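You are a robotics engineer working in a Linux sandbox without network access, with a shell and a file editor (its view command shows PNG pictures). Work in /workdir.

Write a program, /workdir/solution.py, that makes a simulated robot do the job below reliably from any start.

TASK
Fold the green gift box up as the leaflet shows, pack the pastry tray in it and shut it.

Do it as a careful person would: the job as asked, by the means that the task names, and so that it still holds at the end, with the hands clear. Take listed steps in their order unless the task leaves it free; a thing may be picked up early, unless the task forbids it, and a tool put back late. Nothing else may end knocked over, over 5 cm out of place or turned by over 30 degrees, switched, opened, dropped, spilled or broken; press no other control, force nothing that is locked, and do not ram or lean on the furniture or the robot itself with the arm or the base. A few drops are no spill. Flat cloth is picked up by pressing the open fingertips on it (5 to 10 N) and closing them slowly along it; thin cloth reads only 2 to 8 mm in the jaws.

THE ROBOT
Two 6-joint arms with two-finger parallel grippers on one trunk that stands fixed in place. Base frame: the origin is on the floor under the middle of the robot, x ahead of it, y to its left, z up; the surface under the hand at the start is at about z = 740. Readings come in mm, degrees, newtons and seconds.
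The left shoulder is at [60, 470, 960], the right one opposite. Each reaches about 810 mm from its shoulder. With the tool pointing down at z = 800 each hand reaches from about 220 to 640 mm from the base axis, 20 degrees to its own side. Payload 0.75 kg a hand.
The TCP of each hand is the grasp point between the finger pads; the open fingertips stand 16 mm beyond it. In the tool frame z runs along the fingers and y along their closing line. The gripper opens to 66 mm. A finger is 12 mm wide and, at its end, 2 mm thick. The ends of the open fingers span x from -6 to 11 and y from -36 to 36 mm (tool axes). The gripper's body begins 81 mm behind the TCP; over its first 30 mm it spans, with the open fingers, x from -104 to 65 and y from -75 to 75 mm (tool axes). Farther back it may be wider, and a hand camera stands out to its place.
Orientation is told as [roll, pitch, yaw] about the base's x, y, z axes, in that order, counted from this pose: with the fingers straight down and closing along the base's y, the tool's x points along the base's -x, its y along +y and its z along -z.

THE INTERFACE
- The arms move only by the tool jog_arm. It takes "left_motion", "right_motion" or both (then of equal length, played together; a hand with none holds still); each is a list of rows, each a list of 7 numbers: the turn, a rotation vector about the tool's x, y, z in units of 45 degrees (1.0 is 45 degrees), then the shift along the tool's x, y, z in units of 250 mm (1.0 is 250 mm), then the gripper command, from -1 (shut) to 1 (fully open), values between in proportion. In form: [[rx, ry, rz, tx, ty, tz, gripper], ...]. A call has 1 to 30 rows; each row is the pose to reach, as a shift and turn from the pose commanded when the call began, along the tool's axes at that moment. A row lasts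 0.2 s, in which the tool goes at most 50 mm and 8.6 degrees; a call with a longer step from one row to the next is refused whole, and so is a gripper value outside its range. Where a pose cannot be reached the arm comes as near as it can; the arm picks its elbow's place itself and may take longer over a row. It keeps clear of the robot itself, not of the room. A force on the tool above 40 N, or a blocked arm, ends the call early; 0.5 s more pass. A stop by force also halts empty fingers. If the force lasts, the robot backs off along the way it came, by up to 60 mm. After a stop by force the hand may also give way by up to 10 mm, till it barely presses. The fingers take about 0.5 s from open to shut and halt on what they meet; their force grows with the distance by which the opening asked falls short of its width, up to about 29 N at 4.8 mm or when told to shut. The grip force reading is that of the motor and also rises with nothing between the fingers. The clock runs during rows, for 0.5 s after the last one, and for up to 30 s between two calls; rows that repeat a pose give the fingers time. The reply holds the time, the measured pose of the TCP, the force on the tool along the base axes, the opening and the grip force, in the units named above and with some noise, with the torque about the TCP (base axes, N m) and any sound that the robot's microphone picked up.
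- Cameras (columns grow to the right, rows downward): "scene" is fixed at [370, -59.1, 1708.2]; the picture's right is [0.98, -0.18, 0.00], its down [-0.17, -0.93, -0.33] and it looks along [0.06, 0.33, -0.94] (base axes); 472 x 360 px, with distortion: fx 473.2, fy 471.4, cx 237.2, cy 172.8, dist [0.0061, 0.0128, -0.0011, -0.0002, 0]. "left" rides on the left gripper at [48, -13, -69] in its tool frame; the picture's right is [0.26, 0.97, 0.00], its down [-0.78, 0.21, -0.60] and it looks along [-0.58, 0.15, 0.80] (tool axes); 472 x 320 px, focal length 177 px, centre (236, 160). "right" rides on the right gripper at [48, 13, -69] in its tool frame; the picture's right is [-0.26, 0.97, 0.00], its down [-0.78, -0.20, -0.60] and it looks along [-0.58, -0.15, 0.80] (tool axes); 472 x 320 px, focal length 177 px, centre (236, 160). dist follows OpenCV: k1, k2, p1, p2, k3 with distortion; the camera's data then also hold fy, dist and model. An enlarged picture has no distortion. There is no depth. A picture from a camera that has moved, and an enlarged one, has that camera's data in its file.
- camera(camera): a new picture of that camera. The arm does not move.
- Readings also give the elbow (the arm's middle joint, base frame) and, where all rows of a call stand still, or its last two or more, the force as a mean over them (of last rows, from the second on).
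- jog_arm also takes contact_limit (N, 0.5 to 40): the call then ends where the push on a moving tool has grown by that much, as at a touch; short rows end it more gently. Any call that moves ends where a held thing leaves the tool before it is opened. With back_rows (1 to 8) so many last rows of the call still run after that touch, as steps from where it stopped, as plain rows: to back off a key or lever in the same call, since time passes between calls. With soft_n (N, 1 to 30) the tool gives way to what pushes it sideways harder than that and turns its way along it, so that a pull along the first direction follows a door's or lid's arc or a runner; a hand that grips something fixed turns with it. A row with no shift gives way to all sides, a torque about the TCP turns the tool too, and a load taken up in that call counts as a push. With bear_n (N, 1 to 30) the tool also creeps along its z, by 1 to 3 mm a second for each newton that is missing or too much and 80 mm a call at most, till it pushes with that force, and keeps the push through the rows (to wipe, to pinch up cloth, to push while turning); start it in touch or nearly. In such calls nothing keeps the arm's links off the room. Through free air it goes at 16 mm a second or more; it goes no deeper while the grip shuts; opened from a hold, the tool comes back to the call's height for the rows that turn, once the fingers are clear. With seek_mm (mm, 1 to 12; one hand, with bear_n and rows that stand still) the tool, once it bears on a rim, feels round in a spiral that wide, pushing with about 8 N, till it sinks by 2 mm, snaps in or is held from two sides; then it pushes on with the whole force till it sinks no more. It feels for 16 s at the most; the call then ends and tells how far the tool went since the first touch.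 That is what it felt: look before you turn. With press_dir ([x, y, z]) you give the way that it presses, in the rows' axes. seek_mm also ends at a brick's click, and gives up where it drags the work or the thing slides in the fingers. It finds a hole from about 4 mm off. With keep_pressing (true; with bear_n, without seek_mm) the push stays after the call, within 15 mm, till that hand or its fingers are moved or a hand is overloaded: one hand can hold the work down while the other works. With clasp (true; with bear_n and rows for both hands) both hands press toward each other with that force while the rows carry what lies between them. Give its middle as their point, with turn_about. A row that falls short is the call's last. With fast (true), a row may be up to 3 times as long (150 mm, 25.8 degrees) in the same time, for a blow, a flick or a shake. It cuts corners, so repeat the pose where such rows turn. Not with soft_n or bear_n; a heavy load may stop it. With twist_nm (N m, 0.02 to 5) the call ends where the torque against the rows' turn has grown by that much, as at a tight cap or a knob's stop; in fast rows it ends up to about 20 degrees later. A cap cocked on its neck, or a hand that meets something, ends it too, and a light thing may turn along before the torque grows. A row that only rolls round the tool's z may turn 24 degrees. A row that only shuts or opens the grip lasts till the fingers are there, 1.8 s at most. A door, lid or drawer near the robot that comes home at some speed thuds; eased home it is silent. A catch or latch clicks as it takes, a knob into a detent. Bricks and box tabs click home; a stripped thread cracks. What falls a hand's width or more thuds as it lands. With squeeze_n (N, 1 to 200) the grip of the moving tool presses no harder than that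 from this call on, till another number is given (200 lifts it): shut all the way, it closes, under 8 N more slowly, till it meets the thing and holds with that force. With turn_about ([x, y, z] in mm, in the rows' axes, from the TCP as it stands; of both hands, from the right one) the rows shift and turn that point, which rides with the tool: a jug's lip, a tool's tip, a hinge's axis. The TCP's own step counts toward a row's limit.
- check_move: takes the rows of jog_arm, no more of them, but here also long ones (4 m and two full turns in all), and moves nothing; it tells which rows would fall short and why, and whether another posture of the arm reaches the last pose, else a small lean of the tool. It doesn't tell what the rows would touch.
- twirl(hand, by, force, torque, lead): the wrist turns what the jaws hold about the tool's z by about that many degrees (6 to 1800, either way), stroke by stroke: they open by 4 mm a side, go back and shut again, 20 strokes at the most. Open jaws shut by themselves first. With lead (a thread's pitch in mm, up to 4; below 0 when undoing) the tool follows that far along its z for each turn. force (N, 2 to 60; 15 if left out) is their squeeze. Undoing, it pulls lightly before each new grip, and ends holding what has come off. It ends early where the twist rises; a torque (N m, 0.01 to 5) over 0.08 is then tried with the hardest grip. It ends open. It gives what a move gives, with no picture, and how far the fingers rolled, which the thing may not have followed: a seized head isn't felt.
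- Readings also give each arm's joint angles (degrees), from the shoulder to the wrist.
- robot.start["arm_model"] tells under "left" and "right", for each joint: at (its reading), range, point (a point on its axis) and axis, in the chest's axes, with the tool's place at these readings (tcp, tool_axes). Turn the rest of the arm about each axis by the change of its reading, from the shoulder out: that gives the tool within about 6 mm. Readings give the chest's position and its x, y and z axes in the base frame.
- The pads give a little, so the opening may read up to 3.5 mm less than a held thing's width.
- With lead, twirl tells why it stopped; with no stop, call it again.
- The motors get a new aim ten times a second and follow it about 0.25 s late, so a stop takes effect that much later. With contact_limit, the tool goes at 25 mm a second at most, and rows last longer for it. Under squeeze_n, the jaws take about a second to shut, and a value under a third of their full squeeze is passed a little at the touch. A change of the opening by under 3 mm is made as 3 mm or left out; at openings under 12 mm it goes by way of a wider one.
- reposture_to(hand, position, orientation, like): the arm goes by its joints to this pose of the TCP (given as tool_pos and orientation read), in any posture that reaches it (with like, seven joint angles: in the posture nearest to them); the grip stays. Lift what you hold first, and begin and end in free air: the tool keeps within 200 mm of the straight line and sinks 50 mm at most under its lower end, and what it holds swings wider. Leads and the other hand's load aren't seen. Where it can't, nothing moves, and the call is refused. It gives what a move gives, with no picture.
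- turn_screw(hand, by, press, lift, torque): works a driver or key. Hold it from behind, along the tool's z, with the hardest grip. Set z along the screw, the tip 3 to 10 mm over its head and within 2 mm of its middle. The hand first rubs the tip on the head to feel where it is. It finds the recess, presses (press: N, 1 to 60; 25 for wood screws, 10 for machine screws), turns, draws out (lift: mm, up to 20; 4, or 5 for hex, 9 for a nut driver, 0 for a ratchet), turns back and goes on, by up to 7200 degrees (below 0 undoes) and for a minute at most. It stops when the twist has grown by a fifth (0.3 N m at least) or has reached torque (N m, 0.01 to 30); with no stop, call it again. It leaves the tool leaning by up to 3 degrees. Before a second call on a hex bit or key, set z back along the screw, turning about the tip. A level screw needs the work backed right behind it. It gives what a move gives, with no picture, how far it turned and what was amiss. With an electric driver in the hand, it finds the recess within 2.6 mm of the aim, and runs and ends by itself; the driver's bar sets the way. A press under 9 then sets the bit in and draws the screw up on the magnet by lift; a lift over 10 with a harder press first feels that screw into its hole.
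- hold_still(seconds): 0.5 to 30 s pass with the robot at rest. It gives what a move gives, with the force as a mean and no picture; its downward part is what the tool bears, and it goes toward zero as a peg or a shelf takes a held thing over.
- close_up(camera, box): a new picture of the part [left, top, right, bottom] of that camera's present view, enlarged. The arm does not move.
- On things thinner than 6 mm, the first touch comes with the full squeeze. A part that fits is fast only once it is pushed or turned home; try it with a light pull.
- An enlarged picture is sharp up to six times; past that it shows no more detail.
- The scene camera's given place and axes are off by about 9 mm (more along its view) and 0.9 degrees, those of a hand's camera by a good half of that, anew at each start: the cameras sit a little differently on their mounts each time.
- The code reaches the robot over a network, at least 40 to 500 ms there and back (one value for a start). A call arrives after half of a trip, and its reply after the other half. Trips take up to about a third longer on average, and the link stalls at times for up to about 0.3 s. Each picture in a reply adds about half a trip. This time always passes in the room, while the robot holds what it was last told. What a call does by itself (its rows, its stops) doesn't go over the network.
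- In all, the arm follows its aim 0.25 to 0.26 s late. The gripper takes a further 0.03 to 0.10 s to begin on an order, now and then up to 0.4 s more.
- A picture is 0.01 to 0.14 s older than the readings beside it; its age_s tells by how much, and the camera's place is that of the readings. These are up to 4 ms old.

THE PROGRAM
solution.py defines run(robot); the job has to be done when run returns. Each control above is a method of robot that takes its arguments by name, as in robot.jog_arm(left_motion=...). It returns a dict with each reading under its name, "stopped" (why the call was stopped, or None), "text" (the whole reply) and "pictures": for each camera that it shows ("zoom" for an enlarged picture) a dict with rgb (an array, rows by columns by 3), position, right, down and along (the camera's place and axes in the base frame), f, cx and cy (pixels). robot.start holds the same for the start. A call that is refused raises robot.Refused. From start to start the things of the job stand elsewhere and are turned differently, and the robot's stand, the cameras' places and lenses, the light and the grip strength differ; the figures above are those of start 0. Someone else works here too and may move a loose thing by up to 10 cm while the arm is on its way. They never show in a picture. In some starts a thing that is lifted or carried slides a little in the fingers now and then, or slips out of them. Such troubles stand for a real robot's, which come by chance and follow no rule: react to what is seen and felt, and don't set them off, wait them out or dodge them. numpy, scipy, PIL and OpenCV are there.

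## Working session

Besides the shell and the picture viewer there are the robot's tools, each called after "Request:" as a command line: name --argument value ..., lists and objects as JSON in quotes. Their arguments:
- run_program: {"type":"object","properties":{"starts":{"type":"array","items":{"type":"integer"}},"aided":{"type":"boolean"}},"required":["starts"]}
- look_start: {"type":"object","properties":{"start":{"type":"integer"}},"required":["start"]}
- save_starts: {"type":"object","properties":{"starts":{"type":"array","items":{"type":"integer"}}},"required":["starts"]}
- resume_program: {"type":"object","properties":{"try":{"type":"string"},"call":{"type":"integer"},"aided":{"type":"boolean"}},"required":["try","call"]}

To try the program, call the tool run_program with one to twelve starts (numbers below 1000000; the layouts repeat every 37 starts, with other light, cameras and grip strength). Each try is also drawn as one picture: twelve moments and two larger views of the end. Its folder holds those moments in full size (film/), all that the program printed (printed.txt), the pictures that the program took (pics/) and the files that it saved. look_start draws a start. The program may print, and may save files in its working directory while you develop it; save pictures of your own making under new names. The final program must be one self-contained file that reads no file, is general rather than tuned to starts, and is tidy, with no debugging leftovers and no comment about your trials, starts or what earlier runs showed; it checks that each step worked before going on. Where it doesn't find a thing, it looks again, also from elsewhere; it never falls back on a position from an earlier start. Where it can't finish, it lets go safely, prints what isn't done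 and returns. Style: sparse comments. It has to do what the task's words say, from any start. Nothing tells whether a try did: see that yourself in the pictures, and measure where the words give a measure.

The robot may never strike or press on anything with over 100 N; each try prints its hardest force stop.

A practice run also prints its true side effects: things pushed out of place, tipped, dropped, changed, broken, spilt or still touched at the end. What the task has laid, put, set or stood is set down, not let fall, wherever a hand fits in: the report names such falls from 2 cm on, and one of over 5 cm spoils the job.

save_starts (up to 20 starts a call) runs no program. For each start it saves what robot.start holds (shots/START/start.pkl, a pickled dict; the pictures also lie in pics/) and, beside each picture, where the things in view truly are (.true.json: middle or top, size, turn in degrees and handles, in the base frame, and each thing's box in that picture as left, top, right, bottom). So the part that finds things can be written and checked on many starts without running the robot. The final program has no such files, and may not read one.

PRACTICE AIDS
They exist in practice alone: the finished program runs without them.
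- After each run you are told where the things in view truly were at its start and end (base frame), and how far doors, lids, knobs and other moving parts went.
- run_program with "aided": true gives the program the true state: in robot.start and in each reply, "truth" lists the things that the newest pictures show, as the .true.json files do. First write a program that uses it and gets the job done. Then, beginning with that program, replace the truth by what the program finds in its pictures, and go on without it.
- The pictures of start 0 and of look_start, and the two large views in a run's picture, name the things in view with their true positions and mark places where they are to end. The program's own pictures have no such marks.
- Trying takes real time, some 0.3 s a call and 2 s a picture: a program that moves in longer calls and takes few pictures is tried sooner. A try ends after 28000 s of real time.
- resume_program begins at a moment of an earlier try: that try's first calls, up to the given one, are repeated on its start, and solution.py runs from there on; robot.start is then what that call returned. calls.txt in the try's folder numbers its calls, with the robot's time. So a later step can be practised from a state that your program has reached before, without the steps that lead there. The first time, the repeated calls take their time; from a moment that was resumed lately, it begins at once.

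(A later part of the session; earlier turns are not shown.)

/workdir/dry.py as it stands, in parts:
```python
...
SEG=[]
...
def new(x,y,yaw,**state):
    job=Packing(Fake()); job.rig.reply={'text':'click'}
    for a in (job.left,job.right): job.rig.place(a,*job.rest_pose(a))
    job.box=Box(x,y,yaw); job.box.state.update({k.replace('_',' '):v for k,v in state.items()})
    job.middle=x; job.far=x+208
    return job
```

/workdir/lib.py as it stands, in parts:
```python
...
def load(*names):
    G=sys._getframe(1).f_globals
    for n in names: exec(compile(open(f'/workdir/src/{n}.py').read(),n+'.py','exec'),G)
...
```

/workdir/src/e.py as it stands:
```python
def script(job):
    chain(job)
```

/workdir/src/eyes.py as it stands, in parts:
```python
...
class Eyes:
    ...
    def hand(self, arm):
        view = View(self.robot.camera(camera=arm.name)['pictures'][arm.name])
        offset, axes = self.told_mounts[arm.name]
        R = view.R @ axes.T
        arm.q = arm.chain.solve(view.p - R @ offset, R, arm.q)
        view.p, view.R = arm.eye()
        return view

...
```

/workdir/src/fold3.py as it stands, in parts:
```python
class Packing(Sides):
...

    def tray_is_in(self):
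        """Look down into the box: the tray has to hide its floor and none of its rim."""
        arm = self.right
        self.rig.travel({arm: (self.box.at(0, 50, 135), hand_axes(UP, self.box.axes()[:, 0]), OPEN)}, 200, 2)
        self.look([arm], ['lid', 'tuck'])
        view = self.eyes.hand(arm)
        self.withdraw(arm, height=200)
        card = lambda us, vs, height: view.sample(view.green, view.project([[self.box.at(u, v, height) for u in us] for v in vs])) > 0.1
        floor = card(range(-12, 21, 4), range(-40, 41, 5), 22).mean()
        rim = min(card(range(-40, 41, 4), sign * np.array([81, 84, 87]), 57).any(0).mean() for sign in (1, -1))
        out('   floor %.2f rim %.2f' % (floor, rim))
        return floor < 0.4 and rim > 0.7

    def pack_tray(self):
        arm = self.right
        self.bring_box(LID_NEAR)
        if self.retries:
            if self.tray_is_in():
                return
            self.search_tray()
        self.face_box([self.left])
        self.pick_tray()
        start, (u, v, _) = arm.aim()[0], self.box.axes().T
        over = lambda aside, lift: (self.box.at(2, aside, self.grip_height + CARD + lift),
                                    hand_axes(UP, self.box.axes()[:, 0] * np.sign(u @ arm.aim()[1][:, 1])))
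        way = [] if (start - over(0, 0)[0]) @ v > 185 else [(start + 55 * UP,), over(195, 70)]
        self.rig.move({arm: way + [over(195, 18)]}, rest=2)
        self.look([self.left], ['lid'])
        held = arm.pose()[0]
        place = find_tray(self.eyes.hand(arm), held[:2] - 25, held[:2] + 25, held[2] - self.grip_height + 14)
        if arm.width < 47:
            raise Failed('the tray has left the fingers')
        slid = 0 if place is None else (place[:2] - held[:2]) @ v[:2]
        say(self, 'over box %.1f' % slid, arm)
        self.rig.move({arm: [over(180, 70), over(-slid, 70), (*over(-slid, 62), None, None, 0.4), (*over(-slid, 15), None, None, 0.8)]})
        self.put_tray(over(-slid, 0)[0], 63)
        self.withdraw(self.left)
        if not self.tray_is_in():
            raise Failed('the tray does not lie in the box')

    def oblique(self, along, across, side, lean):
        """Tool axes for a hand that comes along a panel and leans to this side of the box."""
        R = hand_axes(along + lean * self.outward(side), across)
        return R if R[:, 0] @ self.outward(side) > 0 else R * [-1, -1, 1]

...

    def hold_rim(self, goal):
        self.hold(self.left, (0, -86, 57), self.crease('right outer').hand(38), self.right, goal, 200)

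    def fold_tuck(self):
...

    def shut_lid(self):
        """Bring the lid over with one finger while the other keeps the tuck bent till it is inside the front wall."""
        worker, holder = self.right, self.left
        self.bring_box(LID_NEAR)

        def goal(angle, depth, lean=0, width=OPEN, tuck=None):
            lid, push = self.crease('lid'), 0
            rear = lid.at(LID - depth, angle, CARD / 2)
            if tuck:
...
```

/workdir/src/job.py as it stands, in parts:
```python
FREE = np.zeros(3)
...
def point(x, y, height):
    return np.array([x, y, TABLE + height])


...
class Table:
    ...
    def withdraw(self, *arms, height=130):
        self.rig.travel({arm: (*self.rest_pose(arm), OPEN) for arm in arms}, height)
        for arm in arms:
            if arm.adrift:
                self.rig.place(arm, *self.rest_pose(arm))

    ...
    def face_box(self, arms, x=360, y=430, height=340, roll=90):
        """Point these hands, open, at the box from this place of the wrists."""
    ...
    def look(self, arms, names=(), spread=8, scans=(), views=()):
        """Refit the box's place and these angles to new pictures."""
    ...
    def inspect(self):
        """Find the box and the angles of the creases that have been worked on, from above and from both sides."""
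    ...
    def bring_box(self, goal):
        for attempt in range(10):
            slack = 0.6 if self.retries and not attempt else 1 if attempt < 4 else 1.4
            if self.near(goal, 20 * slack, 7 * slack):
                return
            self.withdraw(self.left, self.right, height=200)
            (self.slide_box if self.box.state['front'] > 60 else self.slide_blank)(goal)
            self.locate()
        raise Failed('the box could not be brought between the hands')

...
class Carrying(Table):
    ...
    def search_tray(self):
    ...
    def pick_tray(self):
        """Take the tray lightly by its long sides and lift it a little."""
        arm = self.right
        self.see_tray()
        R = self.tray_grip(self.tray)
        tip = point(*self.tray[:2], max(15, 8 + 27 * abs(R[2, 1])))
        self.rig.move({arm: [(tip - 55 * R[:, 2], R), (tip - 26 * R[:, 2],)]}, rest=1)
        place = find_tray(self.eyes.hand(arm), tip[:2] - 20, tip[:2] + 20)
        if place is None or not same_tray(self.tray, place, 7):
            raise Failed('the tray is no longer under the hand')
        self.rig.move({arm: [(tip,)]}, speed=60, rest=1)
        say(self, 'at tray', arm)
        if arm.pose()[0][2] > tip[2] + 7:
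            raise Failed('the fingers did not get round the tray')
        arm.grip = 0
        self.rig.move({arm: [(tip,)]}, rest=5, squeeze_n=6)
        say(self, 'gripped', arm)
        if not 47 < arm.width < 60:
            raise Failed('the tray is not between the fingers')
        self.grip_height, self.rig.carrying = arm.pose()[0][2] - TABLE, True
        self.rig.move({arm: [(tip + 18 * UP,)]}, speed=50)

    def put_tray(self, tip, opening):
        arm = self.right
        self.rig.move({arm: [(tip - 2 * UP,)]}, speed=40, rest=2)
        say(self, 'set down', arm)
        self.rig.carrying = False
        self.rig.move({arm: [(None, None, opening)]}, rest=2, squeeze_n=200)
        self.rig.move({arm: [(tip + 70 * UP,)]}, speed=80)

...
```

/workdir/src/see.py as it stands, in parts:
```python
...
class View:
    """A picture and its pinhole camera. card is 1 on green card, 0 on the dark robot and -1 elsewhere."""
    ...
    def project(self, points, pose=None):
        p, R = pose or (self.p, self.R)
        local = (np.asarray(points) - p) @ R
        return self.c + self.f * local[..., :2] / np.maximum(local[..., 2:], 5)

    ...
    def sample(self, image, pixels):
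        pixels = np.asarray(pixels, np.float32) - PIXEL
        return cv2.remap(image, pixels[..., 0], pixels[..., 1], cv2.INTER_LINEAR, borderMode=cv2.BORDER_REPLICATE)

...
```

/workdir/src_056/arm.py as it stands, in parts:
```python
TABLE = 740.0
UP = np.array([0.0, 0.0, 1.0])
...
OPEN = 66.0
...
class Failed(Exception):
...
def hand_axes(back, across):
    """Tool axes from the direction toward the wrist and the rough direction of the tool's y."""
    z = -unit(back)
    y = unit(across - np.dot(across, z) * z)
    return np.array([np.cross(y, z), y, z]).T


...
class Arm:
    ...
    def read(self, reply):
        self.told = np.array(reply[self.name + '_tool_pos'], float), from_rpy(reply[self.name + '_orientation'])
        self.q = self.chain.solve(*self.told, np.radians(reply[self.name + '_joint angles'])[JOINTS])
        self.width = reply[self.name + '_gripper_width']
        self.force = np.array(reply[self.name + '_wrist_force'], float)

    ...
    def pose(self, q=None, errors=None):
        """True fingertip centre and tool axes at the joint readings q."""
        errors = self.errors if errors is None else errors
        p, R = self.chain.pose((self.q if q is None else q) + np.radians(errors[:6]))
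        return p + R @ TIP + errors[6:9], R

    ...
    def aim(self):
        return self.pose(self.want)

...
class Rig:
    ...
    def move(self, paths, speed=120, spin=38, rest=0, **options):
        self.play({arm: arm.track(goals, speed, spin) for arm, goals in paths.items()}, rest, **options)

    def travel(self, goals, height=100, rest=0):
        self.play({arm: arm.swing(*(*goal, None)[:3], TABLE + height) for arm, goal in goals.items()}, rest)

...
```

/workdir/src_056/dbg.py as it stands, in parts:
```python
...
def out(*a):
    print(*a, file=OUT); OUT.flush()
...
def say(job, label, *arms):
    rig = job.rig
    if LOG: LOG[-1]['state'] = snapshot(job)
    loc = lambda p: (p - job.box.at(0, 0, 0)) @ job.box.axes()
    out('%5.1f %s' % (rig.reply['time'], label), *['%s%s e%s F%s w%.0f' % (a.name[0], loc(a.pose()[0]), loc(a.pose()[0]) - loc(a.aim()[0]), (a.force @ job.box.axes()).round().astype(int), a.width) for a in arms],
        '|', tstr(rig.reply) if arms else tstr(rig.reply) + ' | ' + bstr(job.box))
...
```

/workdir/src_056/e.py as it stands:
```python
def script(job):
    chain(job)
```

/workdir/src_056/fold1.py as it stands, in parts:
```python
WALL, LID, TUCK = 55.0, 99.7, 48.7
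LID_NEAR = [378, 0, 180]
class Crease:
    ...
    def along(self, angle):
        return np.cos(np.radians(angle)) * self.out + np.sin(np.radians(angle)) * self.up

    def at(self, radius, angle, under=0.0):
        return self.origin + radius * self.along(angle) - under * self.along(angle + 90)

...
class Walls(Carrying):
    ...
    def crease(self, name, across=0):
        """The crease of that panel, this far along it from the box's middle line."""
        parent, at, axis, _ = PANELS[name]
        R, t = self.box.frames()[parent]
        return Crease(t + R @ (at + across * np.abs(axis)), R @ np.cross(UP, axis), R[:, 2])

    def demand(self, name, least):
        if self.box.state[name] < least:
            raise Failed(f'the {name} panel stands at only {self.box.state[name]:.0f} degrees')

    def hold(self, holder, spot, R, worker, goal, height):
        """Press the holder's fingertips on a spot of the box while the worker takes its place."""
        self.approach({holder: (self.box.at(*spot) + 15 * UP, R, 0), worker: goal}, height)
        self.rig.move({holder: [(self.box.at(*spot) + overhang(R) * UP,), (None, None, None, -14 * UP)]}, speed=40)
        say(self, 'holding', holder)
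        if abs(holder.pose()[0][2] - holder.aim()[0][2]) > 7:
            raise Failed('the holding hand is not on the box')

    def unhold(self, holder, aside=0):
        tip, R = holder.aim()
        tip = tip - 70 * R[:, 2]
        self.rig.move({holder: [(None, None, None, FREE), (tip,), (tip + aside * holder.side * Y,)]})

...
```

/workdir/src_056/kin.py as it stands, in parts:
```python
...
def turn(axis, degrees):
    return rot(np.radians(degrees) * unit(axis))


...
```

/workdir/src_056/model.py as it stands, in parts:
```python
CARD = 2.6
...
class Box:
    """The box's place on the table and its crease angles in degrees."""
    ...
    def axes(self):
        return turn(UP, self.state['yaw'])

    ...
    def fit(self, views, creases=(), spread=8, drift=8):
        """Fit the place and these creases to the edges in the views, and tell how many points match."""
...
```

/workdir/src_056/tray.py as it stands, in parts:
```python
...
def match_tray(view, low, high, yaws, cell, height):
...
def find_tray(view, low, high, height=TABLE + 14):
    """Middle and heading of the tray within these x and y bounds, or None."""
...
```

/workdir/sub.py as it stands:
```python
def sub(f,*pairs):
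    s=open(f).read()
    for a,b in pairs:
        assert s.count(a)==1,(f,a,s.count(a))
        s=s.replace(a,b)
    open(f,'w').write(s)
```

```bash
cd /workdir && python3 - <<'E'
import glob,re,numpy as np
for d in sorted(glob.glob('runs/0[4-6]*')):
    try: L=open(d+'/log.txt').read().split('\n')
    except: continue
    for i,l in enumerate(L):
        if 'over box' in l:
            m=re.search(r'over box (\S+) r\[\s*(\S+)\s+(\S+)',l); b=re.search(r'box (-?\d+),(-?\d+),\d+ y(-?\d+)',l); t=re.search(r'tray (-?\d+),(-?\d+),\d+ y\S+ t(\d+)',l)
            if m and b and t:
                a=np.radians(int(b[3])); v=np.array([-np.sin(a),np.cos(a)])
                tv=(np.array([int(t[1])-int(b[1]),int(t[2])-int(b[2])]))@v
                print(d[5:].replace('start',''),'slid',m[1],'true %.0f'%(tv-float(m[3])),'tilt',t[3],L[i-1].split(']')[-1][:5] if L[i-1].startswith('   tray') else '', end=' || ')
E
grep -n "camera" runs/062_start2075/calls.txt | awk '$2>486 && $2<510'; ls runs/062_start2075/pics | tail -150 | grep png | tr '\n' ' '
```

```text
046_10 slid -0.0 true 1 tilt 1  0.59 || 047_10 slid 1.0 true -1 tilt 1  0.57 || 048_0 slid 1.0 true 3 tilt 0  0.54 || 050_14 slid -1.0 true -1 tilt 1  0.57 || 050_23 slid 1.0 true 1 tilt 0  0.52 || 050_9 slid -2.0 true -2 tilt 0  0.58 || 051_16 slid 0.0 true -0 tilt 0  0.55 || 051_20 slid -1.0 true 0 tilt 0  0.51 || 051_22 slid -3.0 true -3 tilt 0  0.57 || 051_24 slid -3.0 true -4 tilt 0  0.55 || 052_42 slid 2.0 true 6 tilt 1  0.55 || 052_46 slid 1.0 true -1 tilt 0  0.59 || 052_65 slid -2.0 true -2 tilt 0  0.59 || 052_69 slid -1.0 true -1 tilt 0  0.54 || 052_71 slid -0.0 true 1 tilt 1  0.62 || 052_73 slid -1.0 true -2 tilt 0  0.60 || 053_35 slid -1.0 true -1 tilt 0  0.55 || 053_71 slid 2.0 true 2 tilt 1  0.62 || 054_19 slid -1.0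 true -0 tilt 0  0.67 || 054_19 slid 0.0 true 0 tilt 0  0.67 || 055_113 slid -1.0 true -2 tilt 0  0.66 || 055_151 slid 0.0 true 3 tilt 0  0.67 || 055_189 slid -1.0 true 1 tilt 0  0.66 || 055_228 slid 0.0 true -0 tilt 0  0.68 || 055_266 slid -0.0 true 1 tilt 0  0.63 || 055_75 slid 0.0 true -1 tilt 0  0.65 || 056_304 slid -0.0 true 0 tilt 0  0.62 || 056_344 slid -1.0 true -0 tilt 0  0.59 || 056_382 slid -2.0 true -1 tilt 0  0.71 || 056_459 slid 0.0 true 1 tilt 0  0.69 || 056_498 slid -2.0 true -2 tilt 0  0.65 || 056_536 slid 1.0 true 1 tilt 0  0.69 || 062_2003 slid 1.0 true 5 tilt 0  0.71 || 062_2075 slid -21.0 true -2 tilt 1  0.45 || 062_2097 slid -1.0 true 1 tilt 1  0.67 || 062_420 slid -2.0 true -2 tilt 0  0.73 || 259:259 488.9 s camera
261:261 490.0 s camera
268:268 506.9 s camera
270:270 507.9 s camera
230_zoom.png 241_right.png 242_left.png 243_zoom.png 249_zoom.png 251_right.png 252_left.png 253_zoom.png 262_left.png 263_zoom.png 274_left.png 275_right.png 276_zoom.png 282_zoom.png 283_scene.png 284_zoom.png 286_left.png 287_right.png 289_zoom.png 292_right.png 295_right.png 300_left.png 301_zoom.png 302_right.png 310_right.png 311_zoom.png 312_right.png 315_left.png 316_zoom.png 320_right.png 321_zoom.png 330_zoom.png 332_right.png 333_zoom.png 338_left.png 339_zoom.png 347_zoom.png 350_right.png 351_zoom.png 358_scene.png 359_zoom.png 361_left.png 362_right.png 363_zoom.png 369_right.png 370_left.png 371_zoom.png 375_left.png 376_right.png 377_zoom.png 387_scene.png 388_zoom.png 390_left.png 391_right.png 393_zoom.png 398_scene.png 399_zoom.png 401_left.png 402_right.png 404_zoom.png 407_right.png 408_zoom.png 420_scene.png 421_zoom.png 423_left.png 424_right.png 426_zoom.png 428_left.png 429_right.png 430_zoom.png 441_scene.png 442_zoom.png 444_left.png 445_right.png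 447_zoom.png 
```

```bash
cd /workdir && python3 - <<'E'
from PIL import Image
d='runs/062_start2075/pics/'
fs=['292_right','295_right','300_left','302_right','310_right','312_right']
W=Image.new('RGB',(472*3,320*2))
for i,f in enumerate(fs): W.paste(Image.open(d+f+'.png'),(472*(i%3),320*(i//3)))
W.save('v/a.png')
E
```

```text
(no output)
```

View /workdir/v/a.png

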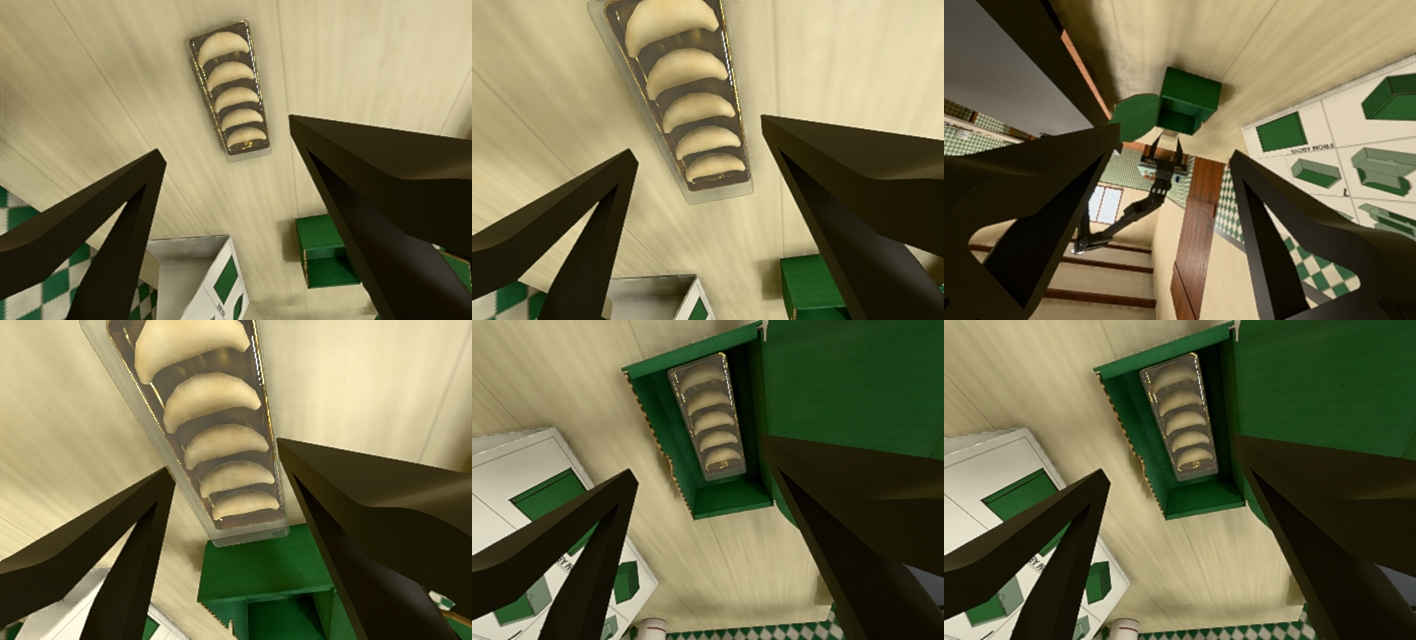

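```bash
cd /workdir && cat > t23.py <<'E'
from dry import *
import glob
for d in sorted(glob.glob('runs/05[4-6]*')+glob.glob('runs/062*')):
    try: V=pickle.load(open(d+'/views.pkl','rb'))
    except: continue
    for k in V:
        if list(k['names'])==['lid','tuck'] and k['spread']==8 and not k['scans'] and len(k['views'])==2 and k['state']['left outer']==90 and 'pastry tray' in k['truth'] and 'green gift box' in k['truth']:
            views=[View(v) for v in k['views']]; box=Box(0,0,0); box.state=dict(k['state']); box.fit(views,['lid','tuck'])
            view=views[0]
            T=k['truth']; b=T['green gift box']; off=(np.array(T['pastry tray']['centre'])-b['centre'])@turn(UP,b['yaw']+90)
            vs=np.arange(-85,86,1.0)
            g=view.sample(view.green,view.project([[box.at(u,v,22) for u in range(-12,17,4)] for v in vs]))>0.1
            free=vs[g.mean(1)<0.5]
            pl=match_tray(view,box.at(0,0,0)[:2]-[12,20],box.at(0,0,0)[:2]+[12,20],box.state['yaw']+np.array([90,270]),1.0,TABLE+17)
            print(d[5:],'true',off[:2].round(),'ends',free.min() if len(free) else None,free.max() if len(free) else None,'len',len(free),'eye',(view.p-box.at(0,0,0))@box.axes(),'match %.2f'%pl[0],(np.r_[pl[1][:2],740]-box.at(0,0,0))@box.axes()[:,:2])
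E
python3 t23.py
```

```text
054_start19 true [-110.  331.] ends None None len 0 eye [ 18.1  95.9 225.5] match 0.03 [ 7.6 21.2]
054_start19 true [1. 0.] ends -72.0 65.0 len 138 eye [ 10.4  96.8 225.4] match 0.59 [ 1.1 -2. ]
055_start113 true [4. 0.] ends -71.0 66.0 len 138 eye [  4.3  91.6 223. ] match 0.64 [ 4. -1.]
055_start151 true [-1.  3.] ends -69.0 65.0 len 135 eye [  6.2  90.5 223.6] match 0.65 [1. 0.]
055_start189 true [-0.  2.] ends -68.0 68.0 len 137 eye [  9.8  93.7 211.7] match 0.61 [1. 1.]
055_start228 true [4. 0.] ends -70.0 67.0 len 138 eye [  3.  106.  225.1] match 0.63 [ 4. -0.]
055_start266 true [ 2. -1.] ends -71.0 66.0 len 138 eye [  3.7  88.7 214.5] match 0.61 [ 3. -1.]
055_start75 true [ 1. -4.] ends -73.0 63.0 len 137 eye [  4.1  93.  216.6] match 0.64 [ 2. -4.]
056_start304 true [3. 2.] ends -69.0 67.0 len 137 eye [  8.3  88.3 213.8] match 0.62 [3.  0.1]
056_start344 true [2. 0.] ends -70.0 65.0 len 136 eye [  9.   91.8 213. ] match 0.66 [ 2. -1.]
056_start382 true [3. 0.] ends -69.0 65.0 len 135 eye [  5.3  95.1 220.8] match 0.66 [ 3.  -0.9]
056_start459 true [1. 0.] ends -70.0 65.0 len 136 eye [ 11.5  93.2 219.9] match 0.63 [ 0. -1.]
056_start498 true [-100.  329.] ends None None len 0 eye [ 12.5  91.1 218.8] match 0.03 [ 7.4 21.9]
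056_start498 true [3. 2.] ends -67.0 67.0 len 135 eye [ 10.   89.8 219. ] match 0.65 [2. 2.]
056_start536 true [-1. -2.] ends -74.0 63.0 len 138 eye [  6.5  93.4 220.6] match 0.60 [-1.1 -4. ]
062_start2003 true [3. 3.] ends -67.0 67.0 len 135 eye [  4.5  97.7 225.7] match 0.63 [6.  2.1]
062_start2075 true [ 1. 14.] ends -57.0 77.0 len 135 eye [ 14.8  84.  215.1] match 0.60 [ 2.8 11. ]
062_start2097 true [2. 0.] ends -69.0 65.0 len 135 eye [  5.9  90.4 217.4] match 0.64 [2. 0.]
062_start420 true [1. 0.] ends -70.0 66.0 len 137 eye [ 15.5 102.2 227.9] match 0.63 [1. 0.]
```

```bash
cd /workdir && cat > /tmp/ed.py <<'E'
import sys; sys.path.insert(0,'/workdir')
from sub import sub
s=open('src/fold3.py').read()
a=s.index('    def tray_is_in'); b=s.index('    def oblique')
s=s[:a]+'''    def tray_is_in(self):
        """Look down into the box: the tray has to hide its floor and none of its rim."""
        arm = self.right
        self.rig.travel({arm: (self.box.at(0, 50, 135), hand_axes(UP, self.box.axes()[:, 0]), OPEN)}, 200, 2)
        self.look([arm], ['lid', 'tuck'])
        view = self.eyes.hand(arm)
        self.withdraw(arm, height=200)
        card = lambda us, vs, height: view.sample(view.green, view.project([[self.box.at(u, v, height) for u in us] for v in vs])) > 0.1
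        floor = card(range(-12, 21, 4), range(-40, 41, 5), 22).mean()
        rim = min(card(range(-40, 41, 4), sign * np.array([81, 84, 87]), 57).any(0).mean() for sign in (1, -1))
        out('   floor %.2f rim %.2f' % (floor, rim))
        if floor > 0.4 or rim < 0.7:
            return False
        middle, yaw = self.box.place()[:2], self.box.state['yaw']
        self.tray = match_tray(view, middle - 18, middle + 18, [yaw + 90, yaw - 90], 1.0, TABLE + 17)[1]
        return True

    def carry_in(self):
        arm = self.right
        if self.retries:
            self.search_tray()
        self.face_box([self.left])
        self.pick_tray()
        start, (u, v, _) = arm.aim()[0], self.box.axes().T
        over = lambda aside, lift: (self.box.at(2, aside, self.grip_height + CARD + lift),
                                    hand_axes(UP, self.box.axes()[:, 0] * np.sign(u @ arm.aim()[1][:, 1])))
        way = [] if (start - over(0, 0)[0]) @ v > 185 else [(start + 55 * UP,), over(195, 70)]
        self.rig.move({arm: way + [over(195, 18)]}, rest=2)
        self.look([self.left], ['lid'])
        held = arm.pose()[0]
        place = find_tray(self.eyes.hand(arm), held[:2] - 9, held[:2] + 9, held[2] - self.grip_height + 14)
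        if arm.width < 47:
            raise Failed('the tray has left the fingers')
        slid = 0 if place is None else (place[:2] - held[:2]) @ v[:2]
        say(self, 'over box %.1f' % slid, arm)
        self.rig.move({arm: [over(180, 70), over(-slid, 70), (*over(-slid, 62), None, None, 0.4), (*over(-slid, 15), None, None, 0.8)]})
        self.put_tray(over(-slid, 0)[0], 63)
        self.withdraw(self.left)

    def pack_tray(self):
        """Put the tray in the middle of the box, so that the lid's wings find room at its ends."""
        arm = self.right
        self.bring_box(LID_NEAR)
        if not (self.retries and self.tray_is_in()):
            self.carry_in()
        for _ in range(3):
            if not self.tray_is_in():
                raise Failed('the tray does not lie in the box')
            tip, (u, v, _) = point(*self.tray[:2], 15 + CARD), self.box.axes().T
            aside = (tip - self.box.at(0, 0, 0)) @ v
            say(self, 'aside %.1f' % aside, arm)
            if abs(aside) < 6:
                return
            self.rig.travel({arm: (tip + 70 * UP, hand_axes(UP, u), OPEN)}, 200)
            self.grip_tray(tip)
            self.rig.move({arm: [(tip + 4 * UP,), (tip - aside * v + 4 * UP,)]}, speed=30)
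            self.put_tray(tip - aside * v, 63)

'''+s[b:]
a=s.index('    def shut_lid')
s=s[:a]+'''    def open_lid(self):
        """Push a half-shut lid back by the edge of its tuck."""
        worker, holder = self.right, self.left
        rest, tuck = self.box.state['lid'], self.box.state['tuck']

        def goal(angle, ahead=0):
            lid = self.crease('lid')
            R = self.oblique(lid.along(10), lid.along(100), 'left', 0.7)
            return lid.at(LID, angle) + TUCK * lid.along(angle + tuck) + ahead * lid.up + 30 * R[:, 2], R, 0

        self.hold_rim(goal(rest, 22))
        self.rig.move({worker: [goal(angle) for angle in np.linspace(rest, -55, 9)]}, speed=60, rest=20)
        say(self, 'opened', worker)
        self.rig.move({worker: [goal(-30), goal(-5, 10), (goal(-5, 25)[0] + 50 * UP,)]}, speed=60)
        self.unhold(holder)
        self.withdraw(worker, holder, height=240)
        self.box.state['lid'] = 0
        self.inspect()

    def shut_lid(self):
        """Bring the lid over with one finger while the other keeps the tuck bent till it is inside the front wall."""
        worker, holder = self.right, self.left
        if self.box.state['lid'] > 30 and self.box.state['tuck'] < 85:
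            self.open_lid()
        if self.box.state['lid'] < 30:
            self.bring_box(LID_NEAR)
            if self.box.state['tuck'] < 50:
                self.fold_tuck()

        def goal(angle, depth, lean=0, width=OPEN, tuck=None):
            lid, push = self.crease('lid'), 0
            rear = lid.at(LID - depth, angle, CARD / 2)
            if tuck:
                front = lid.at(LID, angle) + depth * lid.along(angle + tuck) - CARD / 2 * lid.along(angle + tuck + 90)
                lean, width, push = angle - 90 + tuck / 2, np.linalg.norm(front - rear), np.interp(tuck, [65, 110], [0, 3.5])
            R = self.oblique(lid.along(lean), lid.along(lean + 90), 'left', np.interp(lean, [-25, 25], [0.45, 0.85]))
            return rear + width / 2 * lid.along(lean + 90) + 2.6 * lid.along(lean), R, width, -push * lid.along(lean)

        rest = min(self.box.state['lid'], 25)
        tip, R = goal(rest - 6, 20, -15)[:2]
        self.hold_rim((tip - 85 * R[:, 2], R, OPEN))
        opening = [goal(a, 20, np.interp(a, [-30, 10], [-15, -25])) for a in np.linspace(rest - 6, 28, 5)]
        self.rig.move({worker: opening + [goal(32, 30, tuck=65), goal(36, 32, tuck=90)]}, speed=50)
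        for bend in 120, 128, 136:
            self.rig.move({worker: [goal(41, 33, tuck=bend), goal(50, 33, tuck=bend)]}, speed=50)
            say(self, 'half shut', worker)
            self.rig.move({worker: [goal(59, 32, tuck=bend), goal(68, 29, tuck=bend - 5)]}, speed=40)
            say(self, 'tuck in', worker)
            if worker.pose()[0][2] < worker.aim()[0][2] + 6:
                break
        else:
            self.rig.move({worker: [goal(41, 33, tuck=bend), goal(32, 30, tuck=65), opening[-1]]}, speed=50)
            raise Failed('the tuck does not go inside the front wall')
        self.rig.move({worker: [goal(70, 27, 0, 45), goal(80, 22, 0, 50), goal(90, 18, 0, 50), (None, None, None, -8 * UP)]}, speed=40, rest=20)
        say(self, 'pressed', worker, holder)
        self.rig.move({worker: [(None, None, None, FREE), (worker.aim()[0] + 60 * UP,)]}, speed=40)
        self.unhold(holder)
        self.withdraw(worker, holder)
        self.box.state.update({'lid': 88, 'tuck': 90})
        self.inspect()
        self.demand('lid', 81)
        self.demand('tuck', 78)
'''
open('src/fold3.py','w').write(s)
sub('src/job.py',
('''        self.rig.move({arm: [(tip,)]}, speed=60, rest=1)
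        say(self, 'at tray', arm)
''','''        self.grip_tray(tip)
        self.rig.move({arm: [(tip + 18 * UP,)]}, speed=50)

    def grip_tray(self, tip):
        arm = self.right
        self.rig.move({arm: [(tip,)]}, speed=60, rest=1)
        say(self, 'at tray', arm)
'''),
('''True
        self.rig.move({arm: [(tip + 18 * UP,)]}, speed=50)

    def put_tray''','''True

    def put_tray'''),
("slack = 0.6 if self.retries and not attempt else 1 if attempt < 4 else 1.4","slack = 1.4 if attempt > 3 or self.box.state['tuck'] > 40 else 0.6 if self.retries and not attempt else 1"))
E
python3 /tmp/ed.py; cat res.py; python3 res.py 062_start420 581; echo 'def script(job):
    chain(job, 14)' > src/e.py && ./mk.sh state e
```

```text
import sys,pickle,glob,base64,zlib
run=glob.glob(f'runs/{sys.argv[1]}*')[0]; D=pickle.load(open(run+'/log.pkl','rb'))
t=float(sys.argv[2]) if len(sys.argv)>2 else 1e9
l=[x for x in D['log'] if x['r']['time']<=t+0.05][-1]
l=dict(l,start=D['start'],scene=D['scene'])
open('src/state.py','w').write('STATE = %r\n'%base64.b64encode(zlib.compress(pickle.dumps(l))))
print(run,l['r']['time'],[x[:60] for x in open(run+'/calls.txt') if abs(float(x.split()[1])-l['r']['time'])<0.3])
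runs/062_start420 580.8 ['334 580.8 s jog_arm\n', '335 580.9 s close_up\n']
```

Request:
resume_program --try "062_start420" --call 335 --aided true

```text
start 420: the program ran to its end; ended at 688 s after 70 calls; force stops 0; side effects: none; picture: runs/063_start420/film.png
truly, at the start (base frame, mm): green gift box middle [342.0, 78.0, 741.0], turned -35.0 degrees; pastry tray middle [420.0, -227.0, 754.0], turned -52.0 degrees; green gift box inside top [344.0, 81.0, 743.0], turned -35.0 degrees; green gift box left back ear middle [299.0, 204.0, 741.0], turned to 0.0 degrees (shut 90.0, open 0.0); green gift box left outer wall middle [247.0, 145.0, 741.0], turned to -0.0 degrees (shut 90.0, open 0.0); green gift box back wall middle [388.0, 143.0, 741.0], turned to -0.0 degrees (shut 90.0, open 0.0); green gift box left wall top middle [222.0, 163.0, 741.0], turned to -0.0 degrees (shut 90.0, open 0.0); green gift box left lid wing middle [354.0, 262.0, 741.0], turned to 0.0 degrees (shut 90.0, open 0.0); green gift box left inner wall middle [198.0, 181.0, 741.0], turned to -0.0 degrees (shut 90.0, open 0.0); green gift box lid middle [433.0, 206.0, 741.0], turned to -0.0 degrees (shut 90.0, open 0.0); green gift box left front ear middle [209.0, 77.0, 741.0], turned to -0.0 degrees (shut 90.0, open 0.0); green gift box front wall middle [296.0, 14.0, 741.0], turned to 0.0 degrees (shut 90.0, open 0.0); green gift box right back ear middle [474.0, 79.0, 741.0], turned to 0.0 degrees (shut 90.0, open 0.0); green gift box right outer wall middle [436.0, 11.0, 741.0], turned to -0.0 degrees (shut 90.0, open 0.0); green gift box tuck flap middle [475.0, 266.0, 741.0], turned to -0.0 degrees (shut 90.0, open 0.0); green gift box right lid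 wing middle [512.0, 150.0, 741.0], turned to 0.0 degrees (shut 90.0, open 0.0)
truly, at the end (base frame, mm): green gift box middle [391.0, -1.0, 741.0], turned 91.0 degrees; pastry tray middle [392.0, -1.0, 757.0], turned 91.0 degrees; green gift box left lid wing middle [393.0, -78.0, 814.0], turned to 90.9 degrees (shut 90.0, open 0.0); green gift box left wall top middle [393.0, -86.0, 796.0], turned to 90.9 degrees (shut 90.0, open 0.0); green gift box left outer wall middle [393.0, -89.0, 769.0], turned to 89.5 degrees (shut 90.0, open 0.0)
truly, parts that move: green gift box left back ear turns from 90 (shut) to 0 (open) degrees: 0 at the start, -69.8 to 152.8 on the way, 89.4 at the end; green gift box left outer wall turns from 90 (shut) to 0 (open) degrees: -0 at the start, -0.1 to 90.4 on the way, 89.5 at the end; green gift box back wall turns from 90 (shut) to 0 (open) degrees: -0 at the start, -0 to 159.9 on the way, 91 at the end; green gift box left wall top turns from 90 (shut) to 0 (open) degrees: -0 at the start, -0.3 to 93.6 on the way, 90.9 at the end; green gift box left lid wing turns from 90 (shut) to 0 (open) degrees: 0 at the start, 0 to 155.2 on the way, 90.9 at the end; green gift box left inner wall turns from 90 (shut) to 0 (open) degrees: -0 at the start, -0.2 to 107.7 on the way, 88.3 at the end; green gift box lid turns from 90 (shut) to 0 (open) degrees: -0 at the start, -92.4 to 85.7 on the way, 48.6 at the end; green gift box left front ear turns from 90 (shut) to 0 (open) degrees: -0 at the start, -55.6 to 155.5 on the way, 89.4 at the end
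Trying again: the right hand cannot reach [485.  17. 940.]
Trying again: the right hand cannot reach [484.  16. 940.]
Trying again: the right hand cannot reach [484.  16. 940.]
Trying again: the right hand cannot reach [484.  16. 940.]
Trying again: the right hand cannot reach [484.  16. 940.]
Trying again: the right hand cannot reach [484.  16. 940.]
Trying again: the right hand cannot reach [484.  16. 940.]
```

```bash
cd /workdir && d=$(ls -d runs/* | tail -1); echo $d; sed -E 's/ (LFe|LBe|RFe|RBe|Lo|Li|Ro|Ri|Lt|Rt)=[0-9]+//g' $d/log.txt | cut -c1-260
```

```text
runs/063_start420
## 14 shut the lid  t=581
  ** FAILED the right hand cannot reach [485.  17. 940.]
585.1 located | box 391,-1,741 y181 t0 tray 392,-1,757 y91 t0 Lw=91 | est 393.6,-2.2 y180.8 F=89 B=89 lid=52 tuck=48 Lw=92 Rw=91
593.3 look 909 0.97 | box 391,-1,741 y181 t0 tray 392,-1,757 y91 t0 Lw=91 | est 393.5,-2.2 y180.8 F=89 B=89 lid=52 tuck=49 Lw=92 Rw=91
  ** FAILED the right hand cannot reach [484.  16. 940.]
602.3 located | box 391,-1,741 y181 t0 tray 392,-1,757 y91 t0 Lw=91 | est 393.6,-2.1 y180.8 F=89 B=89 lid=52 tuck=49 Lw=92 Rw=91
610.4 look 904 0.96 | box 391,-1,741 y181 t0 tray 392,-1,757 y91 t0 Lw=91 | est 393.5,-2.1 y180.8 F=89 B=89 lid=52 tuck=49 Lw=92 Rw=89
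  ** FAILED the right hand cannot reach [484.  16. 940.]
619.4 located | box 391,-1,741 y181 t0 tray 392,-1,757 y91 t0 Lw=91 | est 393.5,-2.1 y180.8 F=89 B=89 lid=52 tuck=49 Lw=92 Rw=89
627.5 look 929 0.96 | box 391,-1,741 y181 t0 tray 392,-1,757 y91 t0 Lw=91 | est 393.5,-2.1 y180.7 F=89 B=89 lid=52 tuck=49 Lw=92 Rw=88
  ** FAILED the right hand cannot reach [484.  16. 940.]
636.5 located | box 391,-1,741 y181 t0 tray 392,-1,757 y91 t0 Lw=91 | est 393.5,-2.1 y180.8 F=89 B=89 lid=52 tuck=49 Lw=92 Rw=88
644.5 look 913 0.97 | box 391,-1,741 y181 t0 tray 392,-1,757 y91 t0 Lw=91 | est 393.5,-2.1 y180.7 F=89 B=89 lid=52 tuck=49 Lw=92 Rw=86
  ** FAILED the right hand cannot reach [484.  16. 940.]
653.5 located | box 391,-1,741 y181 t0 tray 392,-1,757 y91 t0 Lw=91 | est 393.5,-2.1 y180.8 F=89 B=89 lid=52 tuck=49 Lw=92 Rw=86
661.6 look 919 0.97 | box 391,-1,741 y181 t0 tray 392,-1,757 y91 t0 Lw=91 | est 393.6,-2.1 y180.7 F=89 B=89 lid=52 tuck=49 Lw=92 Rw=83
  ** FAILED the right hand cannot reach [484.  16. 940.]
670.7 located | box 391,-1,741 y181 t0 tray 392,-1,757 y91 t0 Lw=91 | est 393.6,-2.1 y180.8 F=89 B=89 lid=52 tuck=49 Lw=92 Rw=83
678.7 look 911 0.96 | box 391,-1,741 y181 t0 tray 392,-1,757 y91 t0 Lw=91 | est 393.5,-2.1 y180.8 F=89 B=89 lid=52 tuck=49 Lw=92 Rw=81
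  ** FAILED the right hand cannot reach [484.  16. 940.]
GAVE UP
```

```bash
cd /workdir && cat > /tmp/ed.py <<'E'
import sys; sys.path.insert(0,'/workdir')
from sub import sub
sub('src/fold3.py',
('''    def hold_rim(self, goal):
        self.hold(self.left, (0, -86, 57), self.crease('right outer').hand(38), self.right, goal, 200)
''','''    def hold_rim(self, goal, height=200):
        self.hold(self.left, (0, -86, 57), self.crease('right outer').hand(38), self.right, goal, height)
'''),
('''            lid = self.crease('lid')
            R = self.oblique(lid.along(10), lid.along(100), 'left', 0.7)
''','''            lid = self.crease('lid', 10)
            R = self.oblique(lid.along(4), lid.along(94), 'left', np.interp(angle, [-40, 40], [0.5, 0.9]))
'''),
("self.hold_rim(goal(rest, 22))","self.hold_rim(goal(rest, 16), 150)"))
E
python3 /tmp/ed.py; cat > d11.py <<'E'
from dry import *
for x,y in (360,0),(393,-2),(406,10):
    job=new(x,y,180,front=89,back=89,lid=52,tuck=48,left_outer=90,right_outer=90,left_top=90,right_top=90,left_wing=92,right_wing=92)
    SEG.clear()
    try: job.open_lid(); say(job,'end')
    except Failed as e: print(e)
E
python3 d11.py; ./mk.sh state e
```

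```text
  6.3 holding | l q4 32 reach 404 lim 41(j1) low 89 | r q4 46 reach 527 lim 25(j1) low 103 | hands 80 rail/cam
 15.4 opened | r q4 37 reach 520 lim 25(j1) low 103 | hands 76 rail/f+
 24.4 end | l q4 32 reach 408 lim 41(j1) low 89 | r q4 37 reach 504 lim 44(j1) low 172 | hands 71 rail/f+
  6.3 holding | l q4 35 reach 430 lim 38(j1) low 89 | r q4 50 reach 551 lim 20(j1) low 103 | hands 80 rail/cam
 15.4 opened | r q4 40 reach 545 lim 20(j1) low 103 | hands 76 rail/f+
 24.4 end | l q4 35 reach 435 lim 38(j1) low 89 | r q4 40 reach 523 lim 41(j1) low 172 | hands 71 rail/f+
  6.3 holding | l q4 37 reach 433 lim 37(j1) low 89 | r q4 53 reach 569 lim 16(j1) low 103 | hands 80 rail/cam
 15.4 opened | r q4 42 reach 562 lim 16(j1) low 103 | hands 76 rail/f+
 24.4 end | l q4 37 reach 438 lim 37(j1) low 89 | r q4 42 reach 539 lim 37(j1) low 172 | hands 71 rail/f+
```

Request:
resume_program --try "062_start420" --call 335 --aided true

```text
start 420: the program ran to its end; ended at 684 s after 52 calls; force stops 0; side effects: none; picture: runs/064_start420/film.png
truly, at the start (base frame, mm): green gift box middle [342.0, 78.0, 741.0], turned -35.0 degrees; pastry tray middle [420.0, -227.0, 754.0], turned -52.0 degrees; green gift box inside top [344.0, 81.0, 743.0], turned -35.0 degrees; green gift box left back ear middle [299.0, 204.0, 741.0], turned to 0.0 degrees (shut 90.0, open 0.0); green gift box left outer wall middle [247.0, 145.0, 741.0], turned to -0.0 degrees (shut 90.0, open 0.0); green gift box back wall middle [388.0, 143.0, 741.0], turned to -0.0 degrees (shut 90.0, open 0.0); green gift box left wall top middle [222.0, 163.0, 741.0], turned to -0.0 degrees (shut 90.0, open 0.0); green gift box left lid wing middle [354.0, 262.0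, 741.0], turned to 0.0 degrees (shut 90.0, open 0.0); green gift box left inner wall middle [198.0, 181.0, 741.0], turned to -0.0 degrees (shut 90.0, open 0.0); green gift box lid middle [433.0, 206.0, 741.0], turned to -0.0 degrees (shut 90.0, open 0.0); green gift box left front ear middle [209.0, 77.0, 741.0], turned to -0.0 degrees (shut 90.0, open 0.0); green gift box front wall middle [296.0, 14.0, 741.0], turned to 0.0 degrees (shut 90.0, open 0.0); green gift box right back ear middle [474.0, 79.0, 741.0], turned to 0.0 degrees (shut 90.0, open 0.0); green gift box right outer wall middle [436.0, 11.0, 741.0], turned to -0.0 degrees (shut 90.0, open 0.0); green gift box tuck flap middle [475.0, 266.0, 741.0], turned to -0.0 degrees (shut 90.0, open 0.0); green gift box right lid wing middle [512.0, 150.0, 741.0], turned to 0.0 degrees (shut 90.0, open 0.0)
truly, at the end (base frame, mm): green gift box middle [391.0, -1.0, 741.0], turned 91.0 degrees; green gift box left wall top middle [392.0, -86.0, 797.0], turned to 90.3 degrees (shut 90.0, open 0.0); green gift box left outer wall middle [392.0, -90.0, 769.0], turned to 89.5 degrees (shut 90.0, open 0.0); green gift box left inner wall middle [392.0, -82.0, 770.0], turned to 88.9 degrees (shut 90.0, open 0.0)
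truly, parts that move: green gift box left back ear turns from 90 (shut) to 0 (open) degrees: 0 at the start, 0 to 89.4 on the way, 89.4 at the end; green gift box left outer wall turns from 90 (shut) to 0 (open) degrees: -0 at the start, -0 to 89.5 on the way, 89.5 at the end; green gift box back wall turns from 90 (shut) to 0 (open) degrees: -0 at the start, -0 to 91.2 on the way, 91.1 at the end; green gift box left wall top turns from 90 (shut) to 0 (open) degrees: -0 at the start, -0 to 90.9 on the way, 90.3 at the end; green gift box left lid wing turns from 90 (shut) to 0 (open) degrees: 0 at the start, 0 to 90.9 on the way, 90.8 at the end; green gift box left inner wall turns from 90 (shut) to 0 (open) degrees: -0 at the start, -0 to 88.9 on the way, 88.9 at the end; green gift box lid turns from 90 (shut) to 0 (open) degrees: -0 at the start, -56.1 to 91.5 on the way, 91.5 at the end; green gift box left front ear turns from 90 (shut) to 0 (open) degrees: -0 at the start, -0 to -0 on the way, -0 at the end
```

```bash
cd /workdir && cat > sl <<'E'
#!/bin/bash
d=$(ls -d /workdir/runs/${1}* | tail -1); echo $d; sed -E 's/ (LFe|LBe|RFe|RBe|Lo|Li|Ro|Ri|Lt|Rt)=[0-9]+//g' $d/log.txt | cut -c1-${2:-240}
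E
chmod +x sl; ./sl
```

```text
/workdir/runs/064_start420
## 14 shut the lid  t=581
584.4 look 291 0.96 | box 391,-1,741 y181 t0 tray 392,-1,757 y91 t0 F=91 B=91 lid=49 tuck=51 Lw=91 Rw=93 | est 393.7,-2.1 y180.8 F=89 B=89 lid=52 tuck=48 Lw=92 Rw=91
588.5 holding l[ -0.4 -85.8  58.1] e[-0.4  0.2 -0.1] F[-1 -1 17] w0 | box 391,-1,741 y181 t0 tray 392,-1,757 y91 t0 F=91 B=91 lid=49 tuck=54 Rw=93
598.3 opened r[140.3  -2.9 133.1] e[-3.   0.6 -0.3] F[-7 -8 -1] w0 | box 391,-1,741 y181 t0 tray 392,-1,757 y91 t0 F=91 B=88 lid=-56 tuck=40 Rw=93
608.2 located | box 391,-1,741 y181 t0 tray 392,-1,757 y91 t0 tuck=50 | est 393.4,-2.3 y180.9 F=89 B=89 tuck=48 Lw=92 Rw=91
616.4 look 855 0.93 | box 391,-1,741 y181 t0 tray 392,-1,757 y91 t0 tuck=50 Lw=91 | est 392.4,-1.9 y181.3 F=89 B=89 lid=-15 tuck=49 Lw=92 Rw=92
625.1 look 436 0.97 | box 391,-1,741 y181 t0 tray 392,-1,757 y91 t0 F=91 B=89 lid=-16 tuck=50 Lw=91 Rw=93 | est 392.1,-1.5 y181.3 F=89 B=89 lid=-15 tuck=49 Lw=92 Rw=92
629.5 holding l[  1.2 -84.9  58. ] e[ 1.2  1.1 -0.2] F[ 1  0 17] w0 | box 391,-1,741 y181 t0 tray 392,-1,757 y91 t0 F=91 B=89 lid=-16 tuck=50 Lw=91 Rw=93
638.9 tuck bent r[ 78.5 -19.2 147. ] e[-3.5  0.8  3.6] F[7 6 3] w2 l[  1.1 -85.1  58.1] e[ 1.1  0.9 -0.1] F[ 0  0 16] w0 | box 391,-1,741 y181 t0 tray 392,-1,757 y91 t0 F=90 B=88 lid=-28 tuck=110 Lw=91 Rw=93
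642.4 look 218 0.96 | box 391,-1,741 y181 t0 tray 392,-1,757 y92 t0 F=90 B=89 lid=-16 tuck=62 Lw=91 Rw=93 | est 391.6,-2.1 y180.4 F=89 B=89 lid=-15 tuck=61 Lw=92 Rw=92
647.6 look 478 0.98 | box 391,-1,741 y181 t0 tray 392,-1,757 y92 t0 F=90 B=89 lid=-16 tuck=62 Lw=91 Rw=93 | est 391.9,-2.1 y180.9 F=89 B=89 lid=-15 tuck=61 Lw=92 Rw=92
652.0 holding l[ -0.8 -85.9  58.3] e[-0.8  0.1  0.1] F[-2  0 17] w0 | box 391,-1,741 y181 t0 tray 392,-1,757 y92 t0 F=90 B=89 lid=-16 tuck=62 Lw=91 Rw=93
657.8 half shut r[-21.8   3.4 101. ] e[-7.2  3.4  3.2] F[5 5 4] w36 | box 391,-1,741 y181 t0 tray 392,-1,757 y91 t0 F=90 B=90 lid=55 tuck=109 Lw=91 Rw=93
659.6 tuck in r[-32.1   3.6  78.2] e[-4.8  3.6  0.4] F[10  9  5] w33 | box 391,-1,741 y181 t0 tray 391,-1,757 y91 t0 F=90 B=90 lid=70 tuck=108 Lw=91 Rw=93
667.2 pressed r[-51.6  -0.4  57.9] e[ 2.5 -0.4 -4.2] F[4 2 5] w51 l[ -0.8 -85.9  58.3] e[-0.8  0.1  0.1] F[-1 -1 17] w0 | box 391,-1,741 y181 t0 tray 391,-1,757 y91 t0 F=89 B=91 lid=92 tuck=88 Lw=91 Rw=93
675.5 located | box 391,-1,741 y181 t0 tray 391,-1,757 y91 t0 Lw=91 | est 392.8,-1.7 y181.1 F=89 B=89 lid=88 tuck=90 Lw=92 Rw=92
683.5 look 1136 0.99 | box 391,-1,741 y181 t0 Lw=91 | est 392.6,-1.8 y181.0 F=89 B=89 lid=89 tuck=90 Lw=92 Rw=92
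DONE
```

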